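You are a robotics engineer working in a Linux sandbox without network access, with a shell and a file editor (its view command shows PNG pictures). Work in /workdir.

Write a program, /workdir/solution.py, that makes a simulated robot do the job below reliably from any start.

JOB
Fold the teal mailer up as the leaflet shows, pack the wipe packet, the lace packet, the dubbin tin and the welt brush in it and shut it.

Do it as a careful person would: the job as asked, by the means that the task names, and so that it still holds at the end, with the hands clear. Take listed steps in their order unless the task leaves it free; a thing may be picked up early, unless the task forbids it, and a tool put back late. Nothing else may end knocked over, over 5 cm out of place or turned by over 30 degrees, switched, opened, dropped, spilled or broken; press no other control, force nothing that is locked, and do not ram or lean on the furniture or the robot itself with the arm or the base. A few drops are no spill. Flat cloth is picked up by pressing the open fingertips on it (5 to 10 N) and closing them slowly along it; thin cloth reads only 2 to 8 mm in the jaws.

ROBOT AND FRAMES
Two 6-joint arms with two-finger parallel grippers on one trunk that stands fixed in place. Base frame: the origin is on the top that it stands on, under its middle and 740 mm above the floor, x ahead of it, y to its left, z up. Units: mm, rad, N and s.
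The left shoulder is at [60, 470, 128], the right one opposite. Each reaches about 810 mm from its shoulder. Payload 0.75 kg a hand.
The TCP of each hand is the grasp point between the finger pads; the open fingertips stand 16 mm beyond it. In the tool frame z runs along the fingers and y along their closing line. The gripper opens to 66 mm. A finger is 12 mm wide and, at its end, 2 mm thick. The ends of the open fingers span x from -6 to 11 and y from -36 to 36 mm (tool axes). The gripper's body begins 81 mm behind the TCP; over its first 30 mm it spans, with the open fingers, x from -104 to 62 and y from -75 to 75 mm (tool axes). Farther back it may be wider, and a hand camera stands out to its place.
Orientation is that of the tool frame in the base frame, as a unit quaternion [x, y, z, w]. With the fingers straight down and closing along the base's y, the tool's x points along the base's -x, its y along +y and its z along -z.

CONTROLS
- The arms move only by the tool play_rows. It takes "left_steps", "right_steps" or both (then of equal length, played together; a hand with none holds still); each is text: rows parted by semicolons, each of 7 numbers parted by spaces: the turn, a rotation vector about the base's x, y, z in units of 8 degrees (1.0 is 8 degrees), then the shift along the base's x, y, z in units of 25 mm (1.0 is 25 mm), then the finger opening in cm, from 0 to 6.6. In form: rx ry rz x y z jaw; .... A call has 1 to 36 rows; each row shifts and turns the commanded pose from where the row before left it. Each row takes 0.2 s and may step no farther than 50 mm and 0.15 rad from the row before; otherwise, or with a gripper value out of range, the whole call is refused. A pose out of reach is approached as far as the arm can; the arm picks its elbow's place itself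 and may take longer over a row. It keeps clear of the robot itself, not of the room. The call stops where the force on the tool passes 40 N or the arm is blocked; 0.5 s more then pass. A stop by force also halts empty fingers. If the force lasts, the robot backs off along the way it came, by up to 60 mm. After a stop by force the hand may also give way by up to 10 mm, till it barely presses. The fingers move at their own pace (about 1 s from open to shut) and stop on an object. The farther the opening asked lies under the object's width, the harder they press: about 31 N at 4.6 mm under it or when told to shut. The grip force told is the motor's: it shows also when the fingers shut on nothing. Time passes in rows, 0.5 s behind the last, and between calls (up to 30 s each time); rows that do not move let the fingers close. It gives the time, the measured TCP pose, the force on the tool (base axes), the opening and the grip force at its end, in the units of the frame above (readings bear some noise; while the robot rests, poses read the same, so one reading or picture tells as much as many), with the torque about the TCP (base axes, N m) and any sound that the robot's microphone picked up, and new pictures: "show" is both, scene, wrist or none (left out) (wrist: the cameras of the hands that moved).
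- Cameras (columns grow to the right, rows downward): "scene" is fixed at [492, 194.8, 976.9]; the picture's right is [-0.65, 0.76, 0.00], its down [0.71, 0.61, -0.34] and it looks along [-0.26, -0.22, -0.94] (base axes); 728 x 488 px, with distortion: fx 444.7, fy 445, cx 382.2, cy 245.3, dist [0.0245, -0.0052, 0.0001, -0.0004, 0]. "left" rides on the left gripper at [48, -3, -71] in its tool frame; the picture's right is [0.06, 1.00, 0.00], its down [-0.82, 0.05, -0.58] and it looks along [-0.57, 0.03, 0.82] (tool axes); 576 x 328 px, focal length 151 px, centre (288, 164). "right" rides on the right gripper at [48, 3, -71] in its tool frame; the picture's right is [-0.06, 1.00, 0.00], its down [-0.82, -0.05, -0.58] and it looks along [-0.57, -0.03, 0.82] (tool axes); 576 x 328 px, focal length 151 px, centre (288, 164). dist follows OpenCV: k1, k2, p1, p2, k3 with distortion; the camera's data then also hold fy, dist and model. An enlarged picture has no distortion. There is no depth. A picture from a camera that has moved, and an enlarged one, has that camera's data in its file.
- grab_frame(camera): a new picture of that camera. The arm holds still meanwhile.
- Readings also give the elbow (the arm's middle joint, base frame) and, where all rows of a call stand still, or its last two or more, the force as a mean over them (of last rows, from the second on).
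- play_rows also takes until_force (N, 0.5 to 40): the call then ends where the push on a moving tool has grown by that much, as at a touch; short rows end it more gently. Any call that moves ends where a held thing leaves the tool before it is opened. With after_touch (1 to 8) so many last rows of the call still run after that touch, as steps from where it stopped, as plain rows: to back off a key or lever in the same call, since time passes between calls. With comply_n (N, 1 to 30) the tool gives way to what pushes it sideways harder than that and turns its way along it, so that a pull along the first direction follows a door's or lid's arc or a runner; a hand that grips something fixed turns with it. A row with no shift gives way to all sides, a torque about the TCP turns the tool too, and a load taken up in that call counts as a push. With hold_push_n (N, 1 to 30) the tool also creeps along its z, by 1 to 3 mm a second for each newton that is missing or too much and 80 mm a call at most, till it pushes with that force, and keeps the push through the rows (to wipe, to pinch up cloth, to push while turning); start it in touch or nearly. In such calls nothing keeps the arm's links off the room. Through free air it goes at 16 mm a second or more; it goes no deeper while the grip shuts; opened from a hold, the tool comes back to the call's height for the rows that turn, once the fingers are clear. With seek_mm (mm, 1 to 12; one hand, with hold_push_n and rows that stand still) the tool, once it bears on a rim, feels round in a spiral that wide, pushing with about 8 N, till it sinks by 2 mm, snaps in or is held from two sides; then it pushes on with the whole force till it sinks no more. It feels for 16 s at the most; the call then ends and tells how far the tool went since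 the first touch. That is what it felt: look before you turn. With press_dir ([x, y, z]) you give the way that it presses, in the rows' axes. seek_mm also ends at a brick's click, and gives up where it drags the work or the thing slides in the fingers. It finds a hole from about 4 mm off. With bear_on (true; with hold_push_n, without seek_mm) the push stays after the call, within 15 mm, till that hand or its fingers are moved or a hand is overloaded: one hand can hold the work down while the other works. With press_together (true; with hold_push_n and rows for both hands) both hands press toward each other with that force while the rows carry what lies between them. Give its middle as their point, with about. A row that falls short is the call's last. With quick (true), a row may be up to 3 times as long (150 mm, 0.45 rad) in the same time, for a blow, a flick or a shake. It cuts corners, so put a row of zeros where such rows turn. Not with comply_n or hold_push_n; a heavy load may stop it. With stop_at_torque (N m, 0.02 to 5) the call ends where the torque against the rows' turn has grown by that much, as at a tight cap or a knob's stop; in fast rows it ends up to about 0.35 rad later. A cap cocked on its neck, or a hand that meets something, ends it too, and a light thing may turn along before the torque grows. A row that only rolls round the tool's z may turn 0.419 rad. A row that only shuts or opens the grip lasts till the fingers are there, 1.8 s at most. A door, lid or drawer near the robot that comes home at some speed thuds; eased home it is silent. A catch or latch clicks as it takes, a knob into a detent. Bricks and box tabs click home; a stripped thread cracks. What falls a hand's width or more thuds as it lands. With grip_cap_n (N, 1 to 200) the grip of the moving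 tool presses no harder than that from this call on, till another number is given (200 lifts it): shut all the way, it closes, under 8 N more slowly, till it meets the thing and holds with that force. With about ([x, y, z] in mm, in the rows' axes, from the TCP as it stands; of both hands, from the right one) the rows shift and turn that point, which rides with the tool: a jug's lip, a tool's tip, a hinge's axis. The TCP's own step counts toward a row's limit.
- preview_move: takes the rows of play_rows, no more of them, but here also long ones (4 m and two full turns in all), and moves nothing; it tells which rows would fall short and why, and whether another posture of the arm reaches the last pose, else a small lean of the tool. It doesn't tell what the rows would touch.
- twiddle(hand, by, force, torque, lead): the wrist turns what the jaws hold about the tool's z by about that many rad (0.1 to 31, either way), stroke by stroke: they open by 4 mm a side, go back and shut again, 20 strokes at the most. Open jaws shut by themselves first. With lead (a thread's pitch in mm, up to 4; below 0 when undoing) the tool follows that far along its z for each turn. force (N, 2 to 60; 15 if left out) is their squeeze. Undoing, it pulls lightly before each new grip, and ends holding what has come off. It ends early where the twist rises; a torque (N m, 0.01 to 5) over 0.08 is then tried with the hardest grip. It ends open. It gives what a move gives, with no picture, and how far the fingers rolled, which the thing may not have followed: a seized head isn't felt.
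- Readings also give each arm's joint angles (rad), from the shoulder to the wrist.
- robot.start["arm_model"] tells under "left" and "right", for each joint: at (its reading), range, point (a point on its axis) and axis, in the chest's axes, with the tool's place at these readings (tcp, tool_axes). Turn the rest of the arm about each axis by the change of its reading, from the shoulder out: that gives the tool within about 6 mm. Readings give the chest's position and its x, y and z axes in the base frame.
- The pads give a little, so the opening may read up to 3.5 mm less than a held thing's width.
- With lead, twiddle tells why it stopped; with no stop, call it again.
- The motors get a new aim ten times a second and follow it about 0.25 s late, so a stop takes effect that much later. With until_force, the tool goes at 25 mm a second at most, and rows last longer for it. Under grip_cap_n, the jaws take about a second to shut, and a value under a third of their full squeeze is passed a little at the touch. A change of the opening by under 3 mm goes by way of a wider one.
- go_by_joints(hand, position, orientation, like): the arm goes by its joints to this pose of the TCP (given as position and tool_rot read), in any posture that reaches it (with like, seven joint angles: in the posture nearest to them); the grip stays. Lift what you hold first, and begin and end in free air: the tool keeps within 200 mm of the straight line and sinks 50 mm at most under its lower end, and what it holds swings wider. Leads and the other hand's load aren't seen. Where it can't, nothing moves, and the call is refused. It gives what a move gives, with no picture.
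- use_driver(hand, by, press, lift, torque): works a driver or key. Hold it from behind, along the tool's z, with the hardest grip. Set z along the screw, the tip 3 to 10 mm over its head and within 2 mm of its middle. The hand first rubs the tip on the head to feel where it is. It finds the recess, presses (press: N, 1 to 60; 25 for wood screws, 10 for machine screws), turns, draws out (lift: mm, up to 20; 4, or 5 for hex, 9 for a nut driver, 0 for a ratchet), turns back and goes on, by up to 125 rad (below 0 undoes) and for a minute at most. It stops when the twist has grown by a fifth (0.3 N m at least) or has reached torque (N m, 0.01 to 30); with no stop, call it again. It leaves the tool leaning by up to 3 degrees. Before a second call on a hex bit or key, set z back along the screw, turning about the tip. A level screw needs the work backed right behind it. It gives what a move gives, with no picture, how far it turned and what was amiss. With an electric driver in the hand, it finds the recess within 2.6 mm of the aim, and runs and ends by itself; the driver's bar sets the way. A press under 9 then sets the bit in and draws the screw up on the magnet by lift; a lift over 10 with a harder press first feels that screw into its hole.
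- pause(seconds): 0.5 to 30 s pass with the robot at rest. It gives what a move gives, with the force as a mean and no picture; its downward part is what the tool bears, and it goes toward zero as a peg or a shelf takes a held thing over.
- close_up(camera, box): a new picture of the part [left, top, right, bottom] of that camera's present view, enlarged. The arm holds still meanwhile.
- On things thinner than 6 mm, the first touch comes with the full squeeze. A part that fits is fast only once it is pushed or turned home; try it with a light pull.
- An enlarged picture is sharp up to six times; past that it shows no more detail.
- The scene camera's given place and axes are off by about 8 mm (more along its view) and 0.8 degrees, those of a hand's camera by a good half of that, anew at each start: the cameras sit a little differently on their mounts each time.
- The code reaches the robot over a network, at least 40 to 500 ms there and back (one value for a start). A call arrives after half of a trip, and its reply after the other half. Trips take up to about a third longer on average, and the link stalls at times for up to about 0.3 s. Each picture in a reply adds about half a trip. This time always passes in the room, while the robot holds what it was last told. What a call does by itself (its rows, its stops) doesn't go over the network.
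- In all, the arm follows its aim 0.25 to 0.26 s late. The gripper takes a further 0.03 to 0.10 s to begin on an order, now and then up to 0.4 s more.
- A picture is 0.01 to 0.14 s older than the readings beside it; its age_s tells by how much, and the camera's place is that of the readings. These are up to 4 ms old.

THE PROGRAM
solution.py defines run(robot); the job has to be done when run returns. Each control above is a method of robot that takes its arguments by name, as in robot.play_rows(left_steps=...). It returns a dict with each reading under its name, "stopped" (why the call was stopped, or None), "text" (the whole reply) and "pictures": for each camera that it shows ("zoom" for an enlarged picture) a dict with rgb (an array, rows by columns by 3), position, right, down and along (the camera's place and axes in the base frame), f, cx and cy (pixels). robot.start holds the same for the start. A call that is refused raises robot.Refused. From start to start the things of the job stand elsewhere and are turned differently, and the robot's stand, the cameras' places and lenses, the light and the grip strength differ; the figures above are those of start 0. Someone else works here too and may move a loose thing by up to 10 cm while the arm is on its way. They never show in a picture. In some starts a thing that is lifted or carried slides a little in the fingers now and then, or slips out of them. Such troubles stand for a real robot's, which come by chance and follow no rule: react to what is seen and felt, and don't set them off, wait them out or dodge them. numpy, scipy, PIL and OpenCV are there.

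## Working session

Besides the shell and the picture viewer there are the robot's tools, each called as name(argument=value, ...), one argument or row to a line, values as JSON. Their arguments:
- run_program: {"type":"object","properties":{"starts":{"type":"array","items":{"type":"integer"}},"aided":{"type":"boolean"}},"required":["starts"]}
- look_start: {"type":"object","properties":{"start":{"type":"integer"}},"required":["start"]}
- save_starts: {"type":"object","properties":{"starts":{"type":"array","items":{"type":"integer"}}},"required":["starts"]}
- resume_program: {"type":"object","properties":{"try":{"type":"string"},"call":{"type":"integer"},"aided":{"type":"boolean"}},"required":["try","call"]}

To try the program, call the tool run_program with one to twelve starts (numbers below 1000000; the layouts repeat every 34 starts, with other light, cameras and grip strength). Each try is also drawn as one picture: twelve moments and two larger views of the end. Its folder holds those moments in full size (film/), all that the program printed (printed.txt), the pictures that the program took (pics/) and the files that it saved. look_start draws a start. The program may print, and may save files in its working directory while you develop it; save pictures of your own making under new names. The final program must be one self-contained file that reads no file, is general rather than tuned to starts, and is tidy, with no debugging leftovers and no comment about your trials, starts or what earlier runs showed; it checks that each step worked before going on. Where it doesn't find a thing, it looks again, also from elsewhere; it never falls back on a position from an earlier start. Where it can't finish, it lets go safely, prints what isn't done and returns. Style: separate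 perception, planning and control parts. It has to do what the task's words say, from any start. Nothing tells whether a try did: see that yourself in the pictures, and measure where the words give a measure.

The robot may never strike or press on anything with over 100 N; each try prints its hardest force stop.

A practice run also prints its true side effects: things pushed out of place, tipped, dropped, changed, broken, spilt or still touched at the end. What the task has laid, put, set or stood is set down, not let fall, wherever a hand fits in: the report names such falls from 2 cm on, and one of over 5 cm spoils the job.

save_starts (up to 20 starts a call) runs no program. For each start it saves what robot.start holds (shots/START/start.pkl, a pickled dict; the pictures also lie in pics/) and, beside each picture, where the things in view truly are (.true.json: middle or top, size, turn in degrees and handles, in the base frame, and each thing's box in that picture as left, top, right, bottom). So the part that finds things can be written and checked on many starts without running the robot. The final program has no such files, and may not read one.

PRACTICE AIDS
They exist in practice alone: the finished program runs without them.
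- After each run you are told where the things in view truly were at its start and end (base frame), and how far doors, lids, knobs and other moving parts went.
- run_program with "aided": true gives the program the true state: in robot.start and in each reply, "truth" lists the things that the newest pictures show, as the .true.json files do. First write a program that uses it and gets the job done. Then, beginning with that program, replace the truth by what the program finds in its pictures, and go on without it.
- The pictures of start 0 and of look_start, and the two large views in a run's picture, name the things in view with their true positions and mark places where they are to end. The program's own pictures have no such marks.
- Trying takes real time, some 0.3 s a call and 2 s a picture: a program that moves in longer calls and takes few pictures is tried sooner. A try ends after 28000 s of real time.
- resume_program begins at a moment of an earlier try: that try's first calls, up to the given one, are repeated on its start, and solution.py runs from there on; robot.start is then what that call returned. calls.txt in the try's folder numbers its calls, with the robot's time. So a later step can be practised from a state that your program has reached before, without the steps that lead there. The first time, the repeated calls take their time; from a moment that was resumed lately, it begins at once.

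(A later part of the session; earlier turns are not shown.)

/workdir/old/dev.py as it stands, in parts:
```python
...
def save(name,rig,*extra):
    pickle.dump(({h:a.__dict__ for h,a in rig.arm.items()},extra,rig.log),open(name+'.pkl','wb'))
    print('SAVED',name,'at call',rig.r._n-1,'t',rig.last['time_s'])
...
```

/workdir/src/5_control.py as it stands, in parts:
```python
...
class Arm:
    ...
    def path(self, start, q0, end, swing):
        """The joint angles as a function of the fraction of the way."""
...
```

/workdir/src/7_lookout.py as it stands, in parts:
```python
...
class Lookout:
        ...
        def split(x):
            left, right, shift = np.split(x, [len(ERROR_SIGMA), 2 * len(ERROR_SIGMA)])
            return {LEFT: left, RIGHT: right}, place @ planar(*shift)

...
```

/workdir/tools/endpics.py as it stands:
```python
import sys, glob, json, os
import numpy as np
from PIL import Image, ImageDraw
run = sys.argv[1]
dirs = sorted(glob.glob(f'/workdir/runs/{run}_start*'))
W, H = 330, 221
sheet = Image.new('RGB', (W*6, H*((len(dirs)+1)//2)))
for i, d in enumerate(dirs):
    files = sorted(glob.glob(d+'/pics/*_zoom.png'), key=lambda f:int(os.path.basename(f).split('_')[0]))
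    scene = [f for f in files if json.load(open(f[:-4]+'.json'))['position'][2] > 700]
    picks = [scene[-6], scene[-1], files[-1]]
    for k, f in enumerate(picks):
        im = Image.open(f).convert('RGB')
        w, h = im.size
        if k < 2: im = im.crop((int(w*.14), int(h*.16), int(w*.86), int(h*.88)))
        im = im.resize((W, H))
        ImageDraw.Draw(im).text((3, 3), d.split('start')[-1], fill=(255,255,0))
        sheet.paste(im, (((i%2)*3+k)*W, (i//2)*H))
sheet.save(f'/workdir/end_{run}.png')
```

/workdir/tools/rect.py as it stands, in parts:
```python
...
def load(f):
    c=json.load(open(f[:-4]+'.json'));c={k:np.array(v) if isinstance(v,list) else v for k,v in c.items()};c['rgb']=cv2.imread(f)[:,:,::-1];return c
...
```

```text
truly, parts that move: teal mailer right inner wall turns from 90 (shut) to 0 (open) degrees: 0 at the start, 0 to 106.8 on the way, 90.7 at the end; teal mailer right wall top turns from 90 (shut) to 0 (open) degrees: 0 at the start, 0 to 94.4 on the way, 88.6 at the end; teal mailer right front ear turns from 90 (shut) to 0 (open) degrees: -0 at the start, -76.5 to 129.4 on the way, 89.5 at the end; teal mailer right outer wall turns from 90 (shut) to 0 (open) degrees: -0 at the start, -0 to 90.1 on the way, 89.5 at the end; teal mailer right back ear turns from 90 (shut) to 0 (open) degrees: 0 at the start, 0 to 89.9 on the way, 89.5 at the end; teal mailer front wall turns from 90 (shut) to 0 (open) degrees: 0 at the start, 0 to 160.9 on the way, 84.2 at the end; teal mailer right lid wing turns from 90 (shut) to 0 (open) degrees: 0 at the start, 0 to 93.7 on the way, 89 at the end; teal mailer back wall turns from 90 (shut) to 0 (open) degrees: -0 at the start, -0.3 to 90.9 on the way, 84.2 at the end
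The mailer is folded, packed and shut.

start 6123: the program ran to its end; ended at 810 s after 618 calls; force stops 0; side effects: none; picture: runs/090_start6123/film.png
truly, at the start (base frame, mm): teal mailer middle [362.0, 10.0, 2.0], turned 106.0 degrees; wipe packet middle [382.0, 429.0, 9.0], turned 127.0 degrees; teal mailer inside top [358.0, 9.0, 3.0], turned 106.0 degrees; lace packet middle [366.0, 320.0, 9.0], turned 166.0 degrees; dubbin tin middle [418.0, -331.0, 9.0], turned 132.0 degrees; welt brush middle [201.0, -234.0, 10.0], turned -21.0 degrees; teal mailer left back ear middle [311.0, -131.0, 2.0], turned to 0.0 degrees (shut 90.0, open 0.0); teal mailer left lid wing middle [222.0, -145.0, 2.0], turned to 0.0 degrees (shut 90.0, open 0.0); teal mailer back wall middle [276.0, -15.0, 2.0], turned to -0.0 degrees (shut 90.0, open 0.0); teal mailer lid middle [192.0, -40.0, 2.0], turned to -0.0 degrees (shut 90.0, open 0.0); teal mailer left outer wall middle [398.0, -114.0, 2.0], turned to -0.0 degrees (shut 90.0, open 0.0); teal mailer left wall top middle [408.0, -147.0, 2.0], turned to 0.0 degrees (shut 90.0, open 0.0); teal mailer tuck flap middle [111.0, -64.0, 2.0], turned to -0.0 degrees (shut 90.0, open 0.0); teal mailer left inner wall middle [417.0, -178.0, 2.0], turned to 0.0 degrees (shut 90.0, open 0.0); teal mailer right lid wing middle [160.0, 65.0, 2.0], turned to 0.0 degrees (shut 90.0, open 0.0); teal mailer right inner wall middle [307.0, 198.0, 2.0], turned to 0.0 degrees (shut 90.0, open 0.0)
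truly, at the end (base frame, mm): teal mailer middle [169.0, 6.0, 2.0], turned 86.0 degrees; wipe packet middle [162.0, -22.0, 12.0], turned 176.0 degrees; lace packet middle [164.0, 39.0, 12.0], turned 176.0 degrees; teal mailer right wall top middle [175.0, 101.0, 63.0], turned to 87.6 degrees (shut 90.0, open 0.0); teal mailer left wall top middle [163.0, -89.0, 63.0], turned to 87.4 degrees (shut 90.0, open 0.0); teal mailer right outer wall middle [175.0, 104.0, 32.0], turned to 89.5 degrees (shut 90.0, open 0.0); teal mailer right front ear middle [211.0, 98.0, 33.0], turned to 89.5 degrees (shut 90.0, open 0.0); teal mailer right lid wing middle [168.0, 93.0, 40.0], turned to 88.9 degrees (shut 90.0, open 0.0); teal mailer left front ear middle [198.0, -92.0, 33.0], turned to 89.5 degrees (shut 90.0, open 0.0); teal mailer right inner wall middle [175.0, 97.0, 33.0], turned to 91.7 degrees (shut 90.0, open 0.0); teal mailer right back ear middle [139.0, 103.0, 33.0], turned to 89.5 degrees (shut 90.0, open 0.0); teal mailer left outer wall middle [162.0, -93.0, 32.0], turned to 89.5 degrees (shut 90.0, open 0.0); teal mailer left lid wing middle [157.0, -81.0, 40.0], turned to 88.9 degrees (shut 90.0, open 0.0); teal mailer left inner wall middle [163.0, -86.0, 33.0], turned to 91.9 degrees (shut 90.0, open 0.0); teal mailer left back ear middle [127.0, -87.0, 33.0], turned to 89.5 degrees (shut 90.0, open 0.0); teal mailer lid middle [161.0, 6.0, 63.0], turned to 95.1 degrees (shut 90.0, open 0.0)
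truly, parts that move: teal mailer left back ear turns from 90 (shut) to 0 (open) degrees: 0 at the start, 0 to 92.2 on the way, 89.5 at the end; teal mailer left lid wing turns from 90 (shut) to 0 (open) degrees: 0 at the start, 0 to 93.4 on the way, 88.9 at the end; teal mailer back wall turns from 90 (shut) to 0 (open) degrees: -0 at the start, -0.3 to 90 on the way, 84.1 at the end; teal mailer lid turns from 90 (shut) to 0 (open) degrees: -0 at the start, -1.9 to 95.1 on the way, 95.1 at the end; teal mailer left outer wall turns from 90 (shut) to 0 (open) degrees: -0 at the start, -0 to 90.3 on the way, 89.5 at the end; teal mailer left wall top turns from 90 (shut) to 0 (open) degrees: 0 at the start, 0 to 87.7 on the way, 87.4 at the end; teal mailer tuck flap turns from 90 (shut) to 0 (open) degrees: -0 at the start, -0.2 to 108.5 on the way, 82.9 at the end; teal mailer left inner wall turns from 90 (shut) to 0 (open) degrees: 0 at the start, 0 to 111.2 on the way, 91.9 at the end
The mailer is folded, packed and shut.

start 6124: the program ran to its end; ended at 915 s after 631 calls; force stops 0; side effects: none; picture: runs/090_start6124/film.png
truly, at the start (base frame, mm): teal mailer middle [276.0, -26.0, 2.0], turned 79.0 degrees; teal mailer inside top [272.0, -25.0, 3.0], turned 79.0 degrees; lace packet middle [288.0, 295.0, 9.0], turned 145.0 degrees; dubbin tin middle [311.0, -313.0, 9.0], turned -9.0 degrees; welt brush middle [91.0, -290.0, 10.0], turned -165.0 degrees; teal mailer right outer wall middle [301.0, 100.0, 2.0], turned to -0.0 degrees (shut 90.0, open 0.0); teal mailer right wall top middle [308.0, 134.0, 2.0], turned to 0.0 degrees (shut 90.0, open 0.0); teal mailer right inner wall middle [314.0, 166.0, 2.0],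 turned to 0.0 degrees (shut 90.0, open 0.0); teal mailer right front ear middle [386.0, 75.0, 2.0], turned to -0.0 degrees (shut 90.0, open 0.0); teal mailer right back ear middle [213.0, 110.0, 2.0], turned to 0.0 degrees (shut 90.0, open 0.0); teal mailer left front ear middle [339.0, -162.0, 2.0], turned to -0.0 degrees (shut 90.0, open 0.0); teal mailer front wall middle [363.0, -44.0, 2.0], turned to 0.0 degrees (shut 90.0, open 0.0); teal mailer left outer wall middle [251.0, -153.0, 2.0], turned to -0.0 degrees (shut 90.0, open 0.0); teal mailer left wall top middle [244.0, -186.0, 2.0], turned to 0.0 degrees (shut 90.0, open 0.0); teal mailer back wall middle [188.0, -9.0, 2.0], turned to -0.0 degrees (shut 90.0, open 0.0); teal mailer left inner wall middle [238.0, -219.0, 2.0], turned to 0.0 degrees (shut 90.0, open 0.0)
truly, at the end (base frame, mm): teal mailer middle [174.0, 6.0, 2.0], turned 84.0 degrees; wipe packet middle [166.0, -27.0, 12.0], turned 174.0 degrees; teal mailer inside top [170.0, 6.0, 3.0], turned 84.0 degrees; lace packet middle [168.0, 34.0, 12.0], turned 174.0 degrees; dubbin tin middle [166.0, -26.0, 29.0], turned -14.0 degrees; teal mailer right wall top middle [184.0, 101.0, 63.0], turned to 88.7 degrees (shut 90.0, open 0.0); teal mailer left wall top middle [165.0, -89.0, 63.0], turned to 88.3 degrees (shut 90.0, open 0.0); teal mailer right outer wall middle [184.0, 104.0, 32.0], turned to 89.5 degrees (shut 90.0, open 0.0); teal mailer right lid wing middle [177.0, 93.0, 40.0], turned to 88.9 degrees (shut 90.0, open 0.0); teal mailer left front ear middle [200.0, -93.0, 33.0], turned to 89.5 degrees (shut 90.0, open 0.0); teal mailer right back ear middle [148.0, 104.0, 33.0], turned to 89.5 degrees (shut 90.0, open 0.0);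 teal mailer right inner wall middle [184.0, 97.0, 33.0], turned to 90.7 degrees (shut 90.0, open 0.0); teal mailer right front ear middle [219.0, 97.0, 33.0], turned to 89.5 degrees (shut 90.0, open 0.0); teal mailer left outer wall middle [164.0, -92.0, 32.0], turned to 89.5 degrees (shut 90.0, open 0.0); teal mailer left lid wing middle [159.0, -81.0, 40.0], turned to 88.9 degrees (shut 90.0, open 0.0); teal mailer left inner wall middle [165.0, -85.0, 33.0], turned to 91.1 degrees (shut 90.0, open 0.0)
truly, parts that move: teal mailer right outer wall turns from 90 (shut) to 0 (open) degrees: -0 at the start, -0 to 90.3 on the way, 89.5 at the end; teal mailer right wall top turns from 90 (shut) to 0 (open) degrees: 0 at the start, 0 to 97.8 on the way, 88.7 at the end; teal mailer right inner wall turns from 90 (shut) to 0 (open) degrees: 0 at the start, 0 to 109.3 on the way, 90.7 at the end; teal mailer right front ear turns from 90 (shut) to 0 (open) degrees: -0 at the start, -76.1 to 131.3 on the way, 89.5 at the end; teal mailer right back ear turns from 90 (shut) to 0 (open) degrees: 0 at the start, 0 to 90 on the way, 89.5 at the end; teal mailer left front ear turns from 90 (shut) to 0 (open) degrees: -0 at the start, -76.9 to 132.9 on the way, 89.5 at the end; teal mailer front wall turns from 90 (shut) to 0 (open) degrees: 0 at the start, 0 to 161 on the way, 85.1 at the end; teal mailer left outer wall turns from 90 (shut) to 0 (open) degrees: -0 at the start, -0.1 to 90 on the way, 89.5 at the end
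The mailer is folded, packed and shut.

start 6125: the program ran to its end; ended at 1069 s after 647 calls; force stops 0; side effects: none; picture: runs/090_start6125/film.png
truly, at the start (base frame, mm): teal mailer middle [345.0, 65.0, 2.0], turned 100.0 degrees; wipe packet middle [84.0, 317.0, 9.0], turned 178.0 degrees; teal mailer inside top [341.0, 64.0, 3.0], turned 100.0 degrees; lace packet middle [383.0, 352.0, 9.0], turned -73.0 degrees; dubbin tin middle [230.0, -284.0, 9.0], turned 53.0 degrees; welt brush middle [54.0, -146.0, 10.0], turned 136.0 degrees; teal mailer left back ear middle [279.0, -70.0, 2.0], turned to 0.0 degrees (shut 90.0, open 0.0); teal mailer left outer wall middle [367.0, -63.0, 2.0], turned to -0.0 degrees (shut 90.0, open 0.0); teal mailer back wall middle [256.0, 49.0, 2.0], turned to -0.0 degrees (shut 90.0, open 0.0); teal mailer left lid wing middle [188.0, -74.0, 2.0], turned to 0.0 degrees (shut 90.0, open 0.0); teal mailer left wall top middle [373.0, -96.0, 2.0], turned to 0.0 degrees (shut 90.0, open 0.0); teal mailer lid middle [170.0, 34.0, 2.0], turned to -0.0 degrees (shut 90.0, open 0.0); teal mailer left inner wall middle [379.0, -129.0, 2.0], turned to 0.0 degrees (shut 90.0, open 0.0); teal mailer left front ear middle [452.0, -40.0, 2.0], turned to -0.0 degrees (shut 90.0, open 0.0); teal mailer front wall middle [432.0, 80.0, 2.0], turned to 0.0 degrees (shut 90.0, open 0.0); teal mailer tuck flap middle [87.0, 19.0, 2.0], turned to -0.0 degrees (shut 90.0, open 0.0)
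truly, at the end (base frame, mm): teal mailer middle [166.0, -4.0, 2.0], turned 85.0 degrees; lace packet middle [162.0, 21.0, 12.0], turned -6.0 degrees; dubbin tin middle [161.0, -33.0, 29.0], turned 34.0 degrees; teal mailer left wall top middle [157.0, -99.0, 63.0], turned to 88.8 degrees (shut 90.0, open 0.0); teal mailer right wall top middle [175.0, 91.0, 63.0], turned to 89.1 degrees (shut 90.0, open 0.0); teal mailer left front ear middle [192.0, -102.0, 33.0], turned to 89.5 degrees (shut 90.0, open 0.0); teal mailer left outer wall middle [156.0, -102.0, 32.0], turned to 89.5 degrees (shut 90.0, open 0.0); teal mailer right outer wall middle [175.0, 94.0, 32.0], turned to 89.5 degrees (shut 90.0, open 0.0); teal mailer left lid wing middle [151.0, -90.0, 39.0], turned to 88.9 degrees (shut 90.0, open 0.0); teal mailer left inner wall middle [157.0, -95.0, 33.0], turned to 90.6 degrees (shut 90.0, open 0.0); teal mailer right front ear middle [210.0, 88.0, 33.0], turned to 89.5 degrees (shut 90.0, open 0.0); teal mailer right lid wing middle [167.0, 84.0, 39.0], turned to 88.9 degrees (shut 90.0, open 0.0); teal mailer right inner wall middle [175.0, 87.0, 33.0], turned to 90.2 degrees (shut 90.0, open 0.0); teal mailer right back ear middle [139.0, 94.0, 33.0], turned to 89.5 degrees (shut 90.0, open 0.0); teal mailer left back ear middle [121.0, -95.0, 33.0], turned to 89.5 degrees (shut 90.0, open 0.0); teal mailer lid middle [158.0, -3.0, 62.0], turned to 96.4 degrees (shut 90.0, open 0.0)
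truly, parts that move: teal mailer left back ear turns from 90 (shut) to 0 (open) degrees: 0 at the start, 0 to 92.2 on the way, 89.5 at the end; teal mailer left outer wall turns from 90 (shut) to 0 (open) degrees: -0 at the start, -0 to 90 on the way, 89.5 at the end; teal mailer back wall turns from 90 (shut) to 0 (open) degrees: -0 at the start, -0.4 to 91 on the way, 84.3 at the end; teal mailer left lid wing turns from 90 (shut) to 0 (open) degrees: 0 at the start, 0 to 93.1 on the way, 88.9 at the end; teal mailer left wall top turns from 90 (shut) to 0 (open) degrees: 0 at the start, 0 to 89.1 on the way, 88.8 at the end; teal mailer lid turns from 90 (shut) to 0 (open) degrees: -0 at the start, -2 to 96.4 on the way, 96.4 at the end; teal mailer left inner wall turns from 90 (shut) to 0 (open) degrees: 0 at the start, 0 to 110.9 on the way, 90.6 at the end; teal mailer left front ear turns from 90 (shut) to 0 (open) degrees: -0 at the start, -76.8 to 129.3 on the way, 89.5 at the end
The mailer is folded, packed and shut.

start 6126: the program ran to its end; ended at 964 s after 623 calls; force stops 0; side effects: none; picture: runs/090_start6126/film.png
truly, at the start (base frame, mm): teal mailer middle [288.0, -25.0, 2.0], turned 63.0 degrees; wipe packet middle [99.0, 292.0, 9.0], turned -105.0 degrees; teal mailer inside top [285.0, -23.0, 3.0], turned 63.0 degrees; lace packet middle [228.0, 354.0, 9.0], turned 157.0 degrees; dubbin tin middle [73.0, -241.0, 9.0], turned 135.0 degrees; welt brush middle [225.0, -353.0, 10.0], turned 163.0 degrees; teal mailer right inner wall middle [378.0, 150.0, 2.0], turned to 0.0 degrees (shut 90.0, open 0.0); teal mailer right wall top middle [363.0, 120.0, 2.0], turned to 0.0 degrees (shut 90.0, open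 0.0); teal mailer right outer wall middle [347.0, 90.0, 2.0], turned to -0.0 degrees (shut 90.0, open 0.0); teal mailer right front ear middle [422.0, 43.0, 2.0], turned to -0.0 degrees (shut 90.0, open 0.0); teal mailer right back ear middle [265.0, 123.0, 2.0], turned to 0.0 degrees (shut 90.0, open 0.0); teal mailer left front ear middle [312.0, -173.0, 2.0], turned to -0.0 degrees (shut 90.0, open 0.0); teal mailer left outer wall middle [229.0, -140.0, 2.0], turned to -0.0 degrees (shut 90.0, open 0.0); teal mailer right lid wing middle [180.0, 154.0, 2.0], turned to 0.0 degrees (shut 90.0, open 0.0); teal mailer left wall top middle [214.0, -170.0, 2.0], turned to 0.0 degrees (shut 90.0, open 0.0); teal mailer front wall middle [368.0, -66.0, 2.0], turned to 0.0 degrees (shut 90.0, open 0.0)
truly, at the end (base frame, mm): teal mailer middle [163.0, -4.0, 2.0], turned 87.0 degrees; wipe packet middle [163.0, -36.0, 12.0], turned -3.0 degrees; teal mailer inside top [159.0, -3.0, 3.0], turned 87.0 degrees; lace packet middle [160.0, 25.0, 12.0], turned 176.0 degrees; teal mailer left wall top middle [158.0, -99.0, 63.0], turned to 88.5 degrees (shut 90.0, open 0.0); teal mailer right wall top middle [169.0, 91.0, 63.0], turned to 88.7 degrees (shut 90.0, open 0.0); teal mailer left front ear middle [193.0, -101.0, 33.0], turned to 89.5 degrees (shut 90.0, open 0.0); teal mailer left outer wall middle [158.0, -102.0, 32.0], turned to 89.5 degrees (shut 90.0, open 0.0); teal mailer right outer wall middle [169.0, 95.0, 32.0], turned to 89.5 degrees (shut 90.0, open 0.0); teal mailer left lid wing middle [152.0, -91.0, 40.0], turned to 88.9 degrees (shut 90.0, open 0.0); teal mailer right front ear middle [204.0, 89.0, 33.0], turned to 89.5 degrees (shut 90.0, open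 0.0); teal mailer left inner wall middle [158.0, -95.0, 33.0], turned to 90.9 degrees (shut 90.0, open 0.0); teal mailer right lid wing middle [162.0, 84.0, 40.0], turned to 88.9 degrees (shut 90.0, open 0.0); teal mailer right inner wall middle [169.0, 88.0, 33.0], turned to 90.7 degrees (shut 90.0, open 0.0); teal mailer right back ear middle [133.0, 93.0, 33.0], turned to 89.5 degrees (shut 90.0, open 0.0); teal mailer left back ear middle [122.0, -97.0, 33.0], turned to 89.5 degrees (shut 90.0, open 0.0)
truly, parts that move: teal mailer right inner wall turns from 90 (shut) to 0 (open) degrees: 0 at the start, 0 to 112.3 on the way, 90.7 at the end; teal mailer right wall top turns from 90 (shut) to 0 (open) degrees: 0 at the start, 0 to 97.7 on the way, 88.7 at the end; teal mailer right outer wall turns from 90 (shut) to 0 (open) degrees: -0 at the start, -0 to 90.3 on the way, 89.5 at the end; teal mailer right front ear turns from 90 (shut) to 0 (open) degrees: -0 at the start, -76.4 to 132.8 on the way, 89.5 at the end; teal mailer right back ear turns from 90 (shut) to 0 (open) degrees: 0 at the start, 0 to 89.9 on the way, 89.5 at the end; teal mailer left front ear turns from 90 (shut) to 0 (open) degrees: -0 at the start, -76.4 to 126.9 on the way, 89.5 at the end; teal mailer left outer wall turns from 90 (shut) to 0 (open) degrees: -0 at the start, -0 to 90 on the way, 89.5 at the end; teal mailer right lid wing turns from 90 (shut) to 0 (open) degrees: 0 at the start, -0.9 to 92.9 on the way, 88.9 at the end
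The mailer is folded, packed and shut.

start 6127: the program ran to its end; ended at 1065 s after 693 calls; force stops 0; side effects: none; picture: runs/090_start6127/film.png
truly, at the start (base frame, mm): teal mailer middle [268.0, 94.0, 2.0], turned 85.0 degrees; wipe packet middle [164.0, 317.0, 9.0], turned -22.0 degrees; teal mailer inside top [264.0, 94.0, 3.0], turned 85.0 degrees; lace packet middle [-9.0, 354.0, 9.0], turned 179.0 degrees; dubbin tin middle [207.0, -215.0, 9.0], turned 144.0 degrees; welt brush middle [366.0, -156.0, 10.0], turned -60.0 degrees; teal mailer right inner wall middle [287.0, 289.0, 2.0], turned to 0.0 degrees (shut 90.0, open 0.0); teal mailer right wall top middle [284.0, 256.0, 2.0], turned to 0.0 degrees (shut 90.0, open 0.0); teal mailer right front ear middle [368.0, 206.0, 2.0], turned to -0.0 degrees (shut 90.0, open 0.0); teal mailer right outer wall middle [281.0, 222.0, 2.0], turned to -0.0 degrees (shut 90.0, open 0.0); teal mailer right back ear middle [192.0, 223.0, 2.0], turned to 0.0 degrees (shut 90.0, open 0.0); teal mailer front wall middle [357.0, 86.0, 2.0], turned to 0.0 degrees (shut 90.0, open 0.0); teal mailer right lid wing middle [101.0, 220.0, 2.0], turned to 0.0 degrees (shut 90.0, open 0.0); teal mailer back wall middle [179.0, 103.0, 2.0], turned to -0.0 degrees (shut 90.0, open 0.0); teal mailer left inner wall middle [250.0, -101.0, 2.0], turned to 0.0 degrees (shut 90.0, open 0.0)
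truly, at the end (base frame, mm): teal mailer middle [179.0, 3.0, 2.0], turned 87.0 degrees; wipe packet middle [172.0, -27.0, 12.0], turned -3.0 degrees; teal mailer right wall top middle [185.0, 99.0, 63.0], turned to 88.6 degrees (shut 90.0, open 0.0); teal mailer left wall top middle [174.0, -92.0, 63.0], turned to 88.2 degrees (shut 90.0, open 0.0); teal mailer left front ear middle [209.0, -94.0, 33.0], turned to 89.5 degrees (shut 90.0, open 0.0); teal mailer right outer wall middle [185.0, 102.0, 32.0], turned to 89.5 degrees (shut 90.0, open 0.0); teal mailer left outer wall middle [173.0, -95.0, 32.0], turned to 89.5 degrees (shut 90.0, open 0.0); teal mailer right front ear middle [221.0, 96.0, 33.0], turned to 89.5 degrees (shut 90.0, open 0.0); teal mailer right inner wall middle [185.0, 95.0, 33.0], turned to 90.7 degrees (shut 90.0, open 0.0); teal mailer left lid wing middle [167.0, -83.0, 40.0], turned to 88.9 degrees (shut 90.0, open 0.0); teal mailer right back ear middle [149.0, 101.0, 33.0], turned to 89.5 degrees (shut 90.0, open 0.0); teal mailer left inner wall middle [174.0, -88.0, 33.0], turned to 91.1 degrees (shut 90.0, open 0.0); teal mailer left back ear middle [138.0, -89.0, 33.0], turned to 89.5 degrees (shut 90.0, open 0.0); teal mailer lid middle [172.0, 4.0, 62.0], turned to 95.9 degrees (shut 90.0, open 0.0); teal mailer tuck flap middle [232.0, 0.0, 35.0], turned to 82.3 degrees (shut 90.0, open 0.0); teal mailer front wall middle [241.0, 0.0, 32.0], turned to 84.2 degrees (shut 90.0, open 0.0)
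truly, parts that move: teal mailer right inner wall turns from 90 (shut) to 0 (open) degrees: 0 at the start, 0 to 107.8 on the way, 90.7 at the end; teal mailer right wall top turns from 90 (shut) to 0 (open) degrees: 0 at the start, 0 to 95 on the way, 88.6 at the end; teal mailer right front ear turns from 90 (shut) to 0 (open) degrees: -0 at the start, -76.3 to 130 on the way, 89.5 at the end; teal mailer right outer wall turns from 90 (shut) to 0 (open) degrees: -0 at the start, -0 to 89.9 on the way, 89.5 at the end; teal mailer right back ear turns from 90 (shut) to 0 (open) degrees: 0 at the start, 0 to 89.6 on the way, 89.5 at the end; teal mailer front wall turns from 90 (shut) to 0 (open) degrees: 0 at the start, 0 to 160.9 on the way, 84.2 at the end; teal mailer right lid wing turns from 90 (shut) to 0 (open) degrees: 0 at the start, 0 to 92.1 on the way, 88.9 at the end; teal mailer back wall turns from 90 (shut) to 0 (open) degrees: -0 at the start, -0.3 to 89.3 on the way, 84.2 at the end
The mailer is folded, packed and shut.

start 6128: the program ran to its end; ended at 984 s after 635 calls; force stops 0; side effects: none; picture: runs/090_start6128/film.png
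truly, at the start (base frame, mm): teal mailer middle [214.0, -49.0, 2.0], turned 68.0 degrees; wipe packet middle [59.0, 326.0, 9.0], turned 19.0 degrees; teal mailer inside top [210.0, -48.0, 3.0], turned 68.0 degrees; lace packet middle [202.0, 250.0, 9.0], turned 145.0 degrees; dubbin tin middle [236.0, -498.0, 9.0], turned -13.0 degrees; welt brush middle [239.0, -286.0, 10.0], turned -176.0 degrees; teal mailer right front ear middle [342.0, 29.0, 2.0], turned to -0.0 degrees (shut 90.0, open 0.0); teal mailer right outer wall middle [263.0, 70.0, 2.0], turned to -0.0 degrees (shut 90.0, open 0.0); teal mailer right wall top middle [276.0, 101.0, 2.0], turned to 0.0 degrees (shut 90.0, open 0.0); teal mailer right inner wall middle [289.0, 132.0, 2.0], turned to 0.0 degrees (shut 90.0, open 0.0); teal mailer front wall middle [297.0, -83.0, 2.0], turned to 0.0 degrees (shut 90.0, open 0.0); teal mailer right back ear middle [179.0, 96.0, 2.0], turned to 0.0 degrees (shut 90.0, open 0.0); teal mailer back wall middle [131.0, -15.0, 2.0], turned to -0.0 degrees (shut 90.0, open 0.0); teal mailer left front ear middle [250.0, -195.0, 2.0], turned to -0.0 degrees (shut 90.0, open 0.0); teal mailer right lid wing middle [91.0, 120.0, 2.0], turned to 0.0 degrees (shut 90.0, open 0.0); teal mailer left outer wall middle [165.0, -169.0, 2.0], turned to -0.0 degrees (shut 90.0, open 0.0)
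truly, at the end (base frame, mm): teal mailer middle [165.0, 0.0, 2.0], turned 83.0 degrees; teal mailer inside top [161.0, 0.0, 3.0], turned 83.0 degrees; lace packet middle [161.0, 29.0, 12.0], turned 172.0 degrees; teal mailer left wall top middle [154.0, -95.0, 63.0], turned to 88.4 degrees (shut 90.0, open 0.0); teal mailer right wall top middle [176.0, 94.0, 63.0], turned to 88.6 degrees (shut 90.0, open 0.0); teal mailer left front ear middle [189.0, -99.0, 33.0], turned to 89.5 degrees (shut 90.0, open 0.0); teal mailer left outer wall middle [153.0, -98.0, 32.0], turned to 89.5 degrees (shut 90.0, open 0.0); teal mailer right outer wall middle [176.0, 98.0, 32.0], turned to 89.5 degrees (shut 90.0, open 0.0); teal mailer left inner wall middle [154.0, -91.0, 33.0], turned to 90.9 degrees (shut 90.0, open 0.0); teal mailer left lid wing middle [148.0, -86.0, 39.0], turned to 88.9 degrees (shut 90.0, open 0.0); teal mailer right front ear middle [211.0, 90.0, 33.0], turned to 89.5 degrees (shut 90.0, open 0.0); teal mailer right inner wall middle [176.0, 91.0, 33.0], turned to 90.7 degrees (shut 90.0, open 0.0); teal mailer right back ear middle [140.0, 99.0, 33.0], turned to 89.5 degrees (shut 90.0, open 0.0); teal mailer left back ear middle [118.0, -90.0, 33.0], turned to 89.5 degrees (shut 90.0, open 0.0); teal mailer lid middle [157.0, 1.0, 61.0], turned to 96.6 degrees (shut 90.0, open 0.0); teal mailer tuck flap middle [218.0, -6.0, 34.0], turned to 81.9 degrees (shut 90.0, open 0.0)
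truly, parts that move: teal mailer right front ear turns from 90 (shut) to 0 (open) degrees: -0 at the start, -75.3 to 132.3 on the way, 89.5 at the end; teal mailer right outer wall turns from 90 (shut) to 0 (open) degrees: -0 at the start, -0.1 to 90.2 on the way, 89.5 at the end; teal mailer right wall top turns from 90 (shut) to 0 (open) degrees: 0 at the start, 0 to 93.3 on the way, 88.6 at the end; teal mailer right inner wall turns from 90 (shut) to 0 (open) degrees: 0 at the start, 0 to 110.7 on the way, 90.7 at the end; teal mailer front wall turns from 90 (shut) to 0 (open) degrees: 0 at the start, 0 to 160.7 on the way, 84.6 at the end; teal mailer right back ear turns from 90 (shut) to 0 (open) degrees: 0 at the start, 0 to 89.9 on the way, 89.5 at the end; teal mailer back wall turns from 90 (shut) to 0 (open) degrees: -0 at the start, -0.3 to 88 on the way, 84.2 at the end; teal mailer left front ear turns from 90 (shut) to 0 (open) degrees: -0 at the start, -75.3 to 141.3 on the way, 89.5 at the end
The mailer is folded, packed and shut.

start 6134: the program ran to its end; ended at 849 s after 642 calls; force stops 0; side effects: none; picture: runs/090_start6134/film.png
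truly, at the start (base frame, mm): teal mailer middle [167.0, -25.0, 2.0], turned 100.0 degrees; wipe packet middle [68.0, 279.0, 9.0], turned -85.0 degrees; teal mailer inside top [163.0, -25.0, 3.0], turned 100.0 degrees; lace packet middle [162.0, 282.0, 9.0], turned -25.0 degrees; dubbin tin middle [303.0, -335.0, 9.0], turned -136.0 degrees; welt brush middle [51.0, -294.0, 10.0], turned -41.0 degrees; teal mailer right front ear middle [234.0, 109.0, 2.0], turned to -0.0 degrees (shut 90.0, open 0.0); teal mailer left front ear middle [275.0, -129.0, 2.0], turned to -0.0 degrees (shut 90.0, open 0.0); teal mailer front wall middle [255.0, -10.0, 2.0], turned to 0.0 degrees (shut 90.0, open 0.0); teal mailer left inner wall middle [200.0, -218.0, 2.0], turned to 0.0 degrees (shut 90.0, open 0.0); teal mailer left wall top middle [195.0, -185.0, 2.0], turned to 0.0 degrees (shut 90.0, open 0.0); teal mailer left outer wall middle [189.0, -152.0, 2.0], turned to -0.0 degrees (shut 90.0, open 0.0); teal mailer right outer wall middle [145.0, 102.0, 2.0], turned to -0.0 degrees (shut 90.0, open 0.0); teal mailer right wall top middle [140.0, 136.0, 2.0], turned to 0.0 degrees (shut 90.0, open 0.0); teal mailer right inner wall middle [134.0, 169.0, 2.0], turned to 0.0 degrees (shut 90.0, open 0.0); teal mailer left back ear middle [101.0, -159.0, 2.0], turned to 0.0 degrees (shut 90.0, open 0.0)
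truly, at the end (base frame, mm): teal mailer middle [172.0, -2.0, 2.0], turned 87.0 degrees; teal mailer left wall top middle [167.0, -97.0, 63.0], turned to 88.0 degrees (shut 90.0, open 0.0); teal mailer right wall top middle [176.0, 93.0, 63.0], turned to 88.2 degrees (shut 90.0, open 0.0); teal mailer left front ear middle [202.0, -99.0, 33.0], turned to 89.5 degrees (shut 90.0, open 0.0); teal mailer left outer wall middle [167.0, -101.0, 32.0], turned to 89.5 degrees (shut 90.0, open 0.0); teal mailer right outer wall middle [177.0, 96.0, 32.0], turned to 89.5 degrees (shut 90.0, open 0.0); teal mailer right front ear middle [212.0, 91.0, 33.0], turned to 89.5 degrees (shut 90.0, open 0.0); teal mailer left lid wing middle [161.0, -89.0, 39.0], turned to 88.9 degrees (shut 90.0, open 0.0); teal mailer left inner wall middle [167.0, -93.0, 33.0], turned to 91.3 degrees (shut 90.0, open 0.0); teal mailer right inner wall middle [176.0, 89.0, 33.0], turned to 91.2 degrees (shut 90.0, open 0.0); teal mailer right back ear middle [141.0, 95.0, 33.0], turned to 89.5 degrees (shut 90.0, open 0.0); teal mailer left back ear middle [131.0, -95.0, 33.0], turned to 89.5 degrees (shut 90.0, open 0.0); teal mailer lid middle [164.0, -2.0, 62.0], turned to 96.1 degrees (shut 90.0, open 0.0); teal mailer tuck flap middle [225.0, -5.0, 35.0], turned to 82.2 degrees (shut 90.0, open 0.0); teal mailer front wall middle [233.0, -5.0, 32.0], turned to 84.9 degrees (shut 90.0, open 0.0); teal mailer back wall middle [110.0, 1.0, 32.0], turned to 84.2 degrees (shut 90.0, open 0.0)
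truly, parts that move: teal mailer right front ear turns from 90 (shut) to 0 (open) degrees: -0 at the start, -76.6 to 139.1 on the way, 89.5 at the end; teal mailer left front ear turns from 90 (shut) to 0 (open) degrees: -0 at the start, -76.6 to 139.7 on the way, 89.5 at the end; teal mailer front wall turns from 90 (shut) to 0 (open) degrees: 0 at the start, 0 to 160.9 on the way, 84.9 at the end; teal mailer left inner wall turns from 90 (shut) to 0 (open) degrees: 0 at the start, 0 to 110.5 on the way, 91.3 at the end; teal mailer left wall top turns from 90 (shut) to 0 (open) degrees: 0 at the start, 0 to 88.4 on the way, 88 at the end; teal mailer left outer wall turns from 90 (shut) to 0 (open) degrees: -0 at the start, -0 to 90 on the way, 89.5 at the end; teal mailer right outer wall turns from 90 (shut) to 0 (open) degrees: -0 at the start, -0 to 90.3 on the way, 89.5 at the end; teal mailer right wall top turns from 90 (shut) to 0 (open) degrees: 0 at the start, 0 to 92.8 on the way, 88.2 at the end
The mailer is folded, packed and shut.

start 6136: the program ran to its end; ended at 1172 s after 682 calls; force stops 0; side effects: none; picture: runs/090_start6136/film.png
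truly, at the start (base frame, mm): teal mailer middle [207.0, 59.0, 2.0], turned 118.0 degrees; wipe packet middle [160.0, 342.0, 9.0], turned -99.0 degrees; teal mailer inside top [203.0, 57.0, 3.0], turned 118.0 degrees; lace packet middle [213.0, 489.0, 9.0], turned -102.0 degrees; dubbin tin middle [289.0, -224.0, 9.0], turned -122.0 degrees; welt brush middle [97.0, -250.0, 10.0], turned -26.0 degrees; teal mailer left front ear middle [342.0, -6.0, 2.0], turned to -0.0 degrees (shut 90.0, open 0.0); teal mailer left wall top middle [284.0, -85.0, 2.0], turned to 0.0 degrees (shut 90.0, open 0.0); teal mailer left outer wall middle [268.0, -55.0, 2.0], turned to -0.0 degrees (shut 90.0, open 0.0); teal mailer left inner wall middle [300.0, -114.0, 2.0], turned to 0.0 degrees (shut 90.0, open 0.0); teal mailer front wall middle [285.0, 101.0, 2.0], turned to 0.0 degrees (shut 90.0, open 0.0); teal mailer left back ear middle [187.0, -90.0, 2.0], turned to 0.0 degrees (shut 90.0, open 0.0); teal mailer back wall middle [128.0, 16.0, 2.0], turned to -0.0 degrees (shut 90.0, open 0.0); teal mailer left lid wing middle [102.0, -122.0, 2.0], turned to 0.0 degrees (shut 90.0, open 0.0); teal mailer right front ear middle [227.0, 207.0, 2.0], turned to -0.0 degrees (shut 90.0, open 0.0); teal mailer right outer wall middle [145.0, 172.0, 2.0], turned to -0.0 degrees (shut 90.0, open 0.0)
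truly, at the end (base frame, mm): teal mailer middle [169.0, 3.0, 2.0], turned 82.0 degrees; wipe packet middle [161.0, -29.0, 12.0], turned -8.0 degrees; lace packet middle [168.0, 31.0, 12.0], turned -8.0 degrees; dubbin tin middle [164.0, -30.0, 29.0], turned -145.0 degrees; teal mailer right wall top middle [181.0, 97.0, 63.0], turned to 89.4 degrees (shut 90.0, open 0.0); teal mailer left wall top middle [156.0, -92.0, 63.0], turned to 88.7 degrees (shut 90.0, open 0.0); teal mailer left front ear middle [191.0, -96.0, 33.0], turned to 89.5 degrees (shut 90.0, open 0.0); teal mailer right outer wall middle [182.0, 100.0, 32.0], turned to 89.5 degrees (shut 90.0, open 0.0); teal mailer left outer wall middle [156.0, -95.0, 32.0], turned to 89.5 degrees (shut 90.0, open 0.0); teal mailer right lid wing middle [173.0, 90.0, 38.0], turned to 89.0 degrees (shut 90.0, open 0.0); teal mailer right back ear middle [146.0, 102.0, 33.0], turned to 89.5 degrees (shut 90.0, open 0.0); teal mailer right inner wall middle [181.0, 93.0, 33.0], turned to 89.9 degrees (shut 90.0, open 0.0); teal mailer right front ear middle [216.0, 92.0, 33.0], turned to 89.5 degrees (shut 90.0, open 0.0); teal mailer left inner wall middle [157.0, -88.0, 33.0], turned to 90.6 degrees (shut 90.0, open 0.0); teal mailer left lid wing middle [150.0, -83.0, 38.0], turned to 89.0 degrees (shut 90.0, open 0.0); teal mailer left back ear middle [121.0, -87.0, 33.0], turned to 89.5 degrees (shut 90.0, open 0.0)
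truly, parts that move: teal mailer left front ear turns from 90 (shut) to 0 (open) degrees: -0 at the start, -77.1 to 148.7 on the way, 89.5 at the end; teal mailer left wall top turns from 90 (shut) to 0 (open) degrees: 0 at the start, 0 to 89.4 on the way, 88.7 at the end; teal mailer left outer wall turns from 90 (shut) to 0 (open) degrees: -0 at the start, -0.1 to 90.1 on the way, 89.5 at the end; teal mailer left inner wall turns from 90 (shut) to 0 (open) degrees: 0 at the start, 0 to 110.9 on the way, 90.6 at the end; teal mailer front wall turns from 90 (shut) to 0 (open) degrees: 0 at the start, 0 to 161 on the way, 85.7 at the end; teal mailer left back ear turns from 90 (shut) to 0 (open) degrees: 0 at the start, 0 to 93.6 on the way, 89.5 at the end; teal mailer back wall turns from 90 (shut) to 0 (open) degrees: -0 at the start, -0.3 to 90.8 on the way, 84.3 at the end; teal mailer left lid wing turns from 90 (shut) to 0 (open) degrees: 0 at the start, -0.6 to 93.7 on the way, 89 at the end
The mailer is folded, packed and shut.
```

```bash
cd /workdir; python3 tools/endpics.py 090; cat runs/08[89]_*/printed.txt runs/090_*/printed.txt | cut -c1-90 | sort | uniq -c; for d in runs/08[89]_* runs/090_*; do cmp -s $d/solution.py solution.py || echo differs $d; done; grep -n -E "truth|open\(|pickle|imwrite|\.save\(|TODO|DEBUG" solution.py
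```

```text
     34 The mailer is folded, packed and shut.
      1 fold the front wall: the front wall stayed flat
      1 pack the dubbin tin: stopped in row 13 (right hand): the held thing left the tool; the com
      1 pack the dubbin tin: stopped in row 2 (right hand): the held thing left the tool; the comm
```

View /workdir/end_090.png

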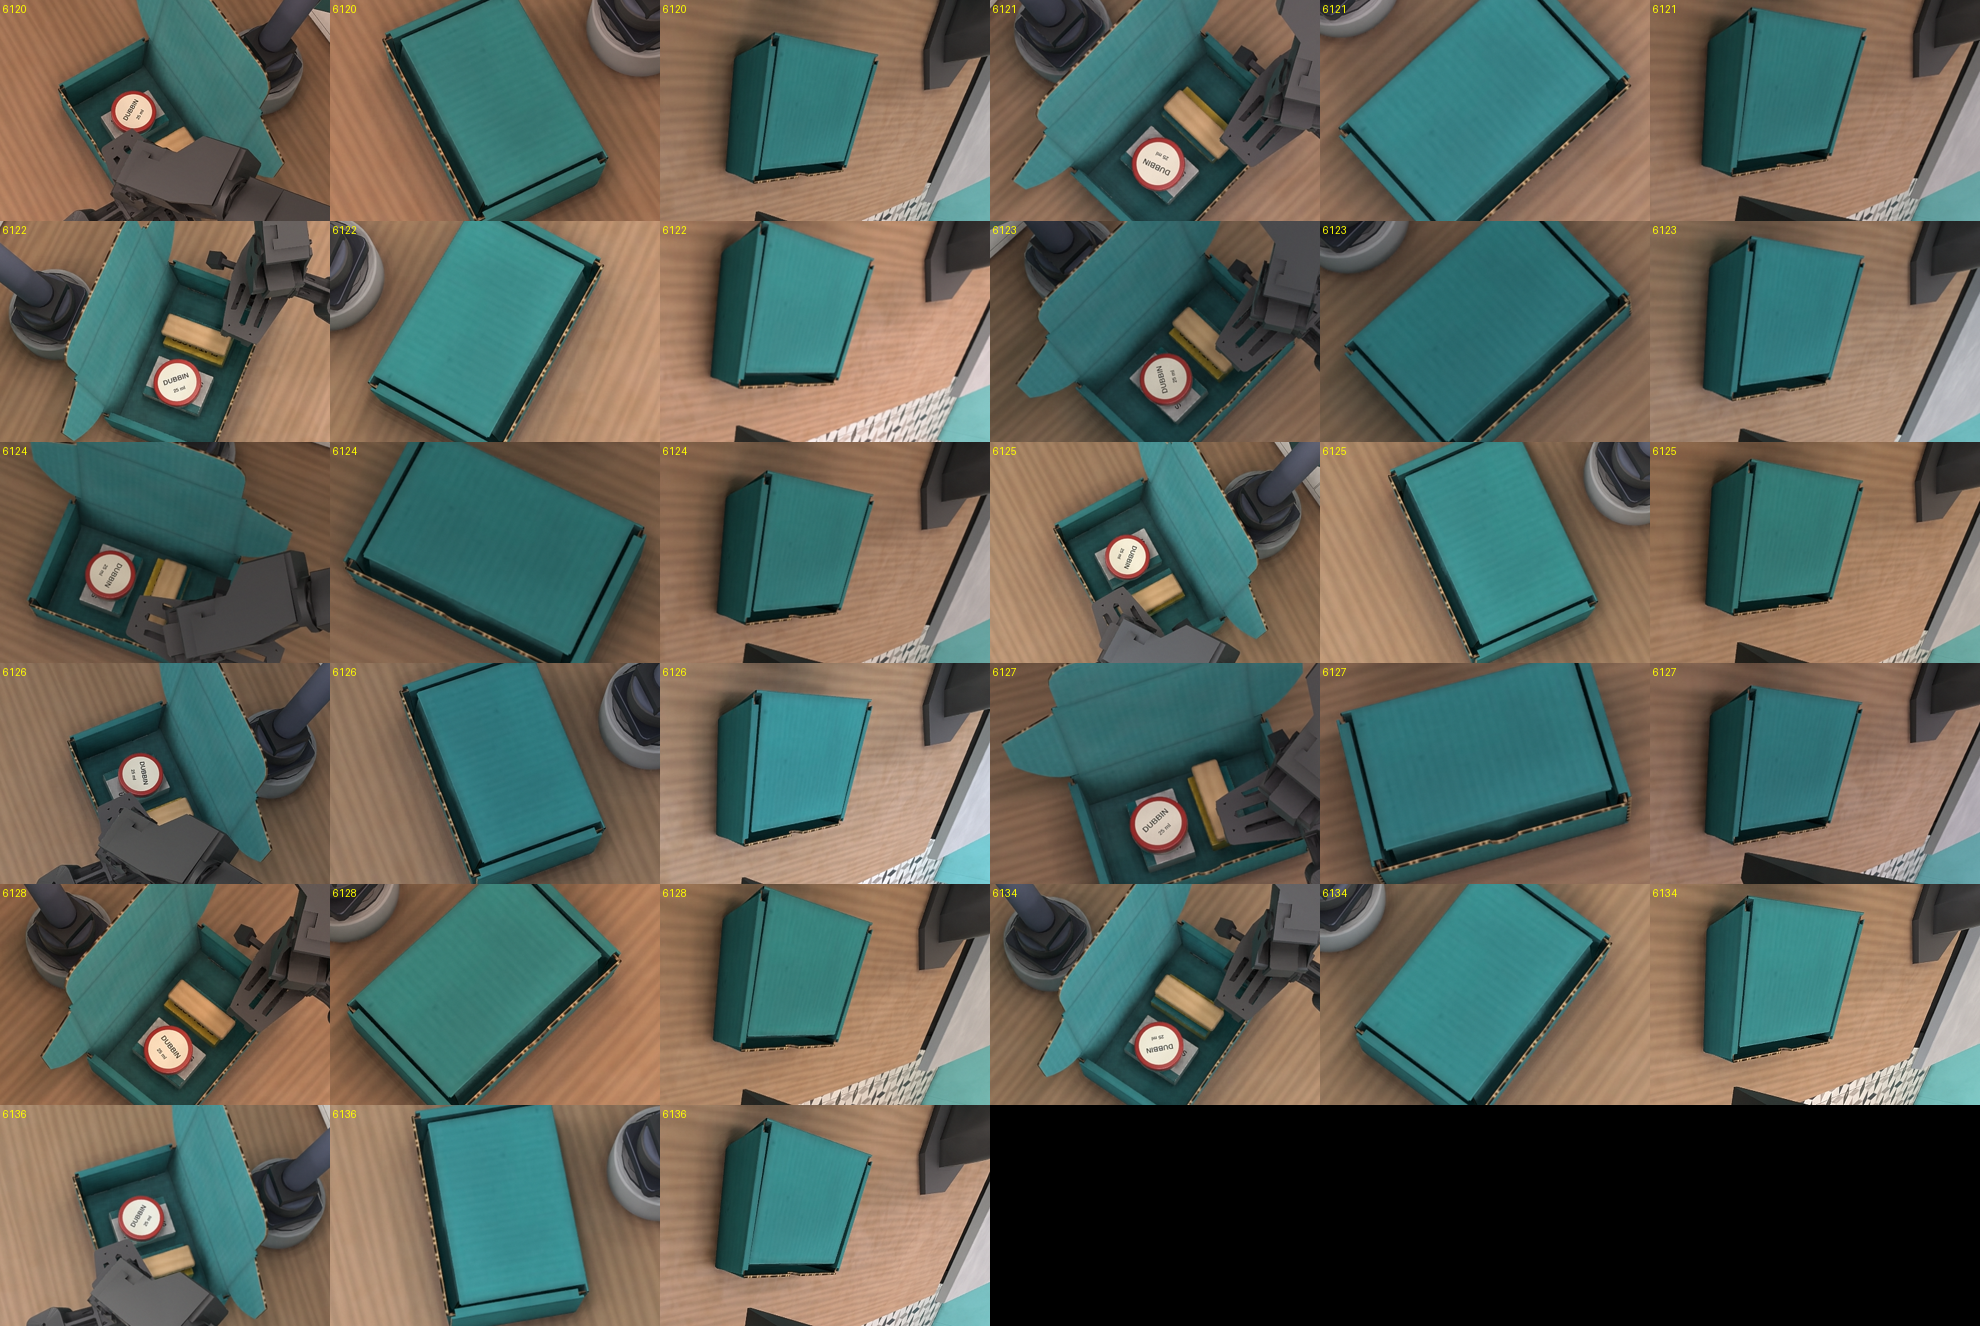

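```bash
cd /workdir && python3 - <<'EOF'
import glob, json, os
from PIL import Image, ImageDraw
d='runs/090_start6120'
files = sorted(glob.glob(d+'/pics/*_zoom.png'), key=lambda f:int(os.path.basename(f).split('_')[0]))
scene = [f for f in files if json.load(open(f[:-4]+'.json'))['position'][2] > 700]
sel = scene[10:22]
W,H=400,268
s=Image.new('RGB',(W*4,H*3))
for i,f in enumerate(sel):
    im=Image.open(f).convert('RGB').resize((W,H)); ImageDraw.Draw(im).text((3,3),os.path.basename(f),fill=(255,255,0)); s.paste(im,((i%4)*W,(i//4)*H))
s.save('front_6120.png')
EOF
```

```text
(no output)
```

View /workdir/front_6120.png

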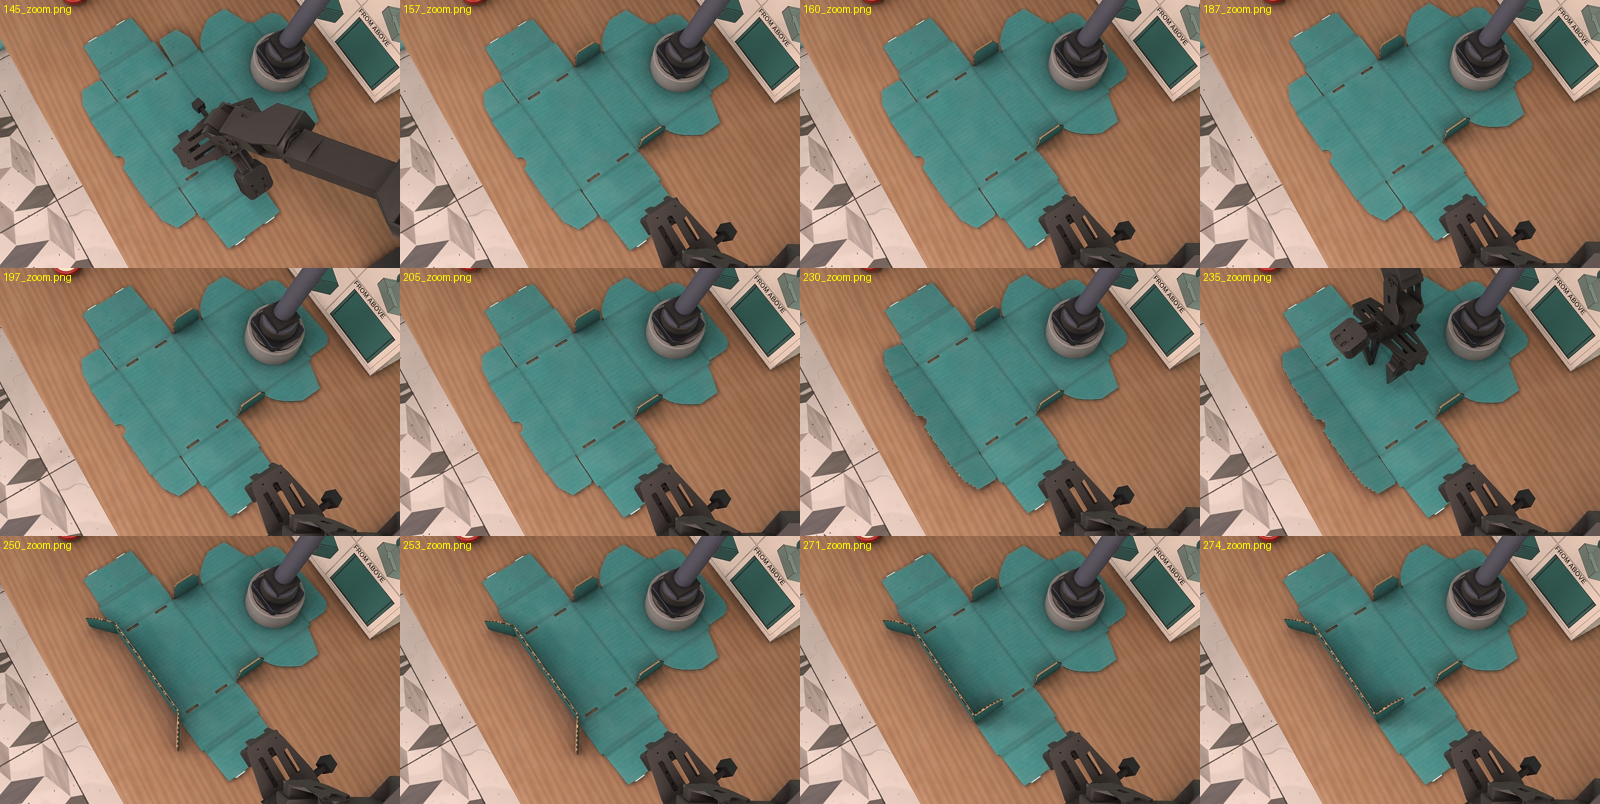

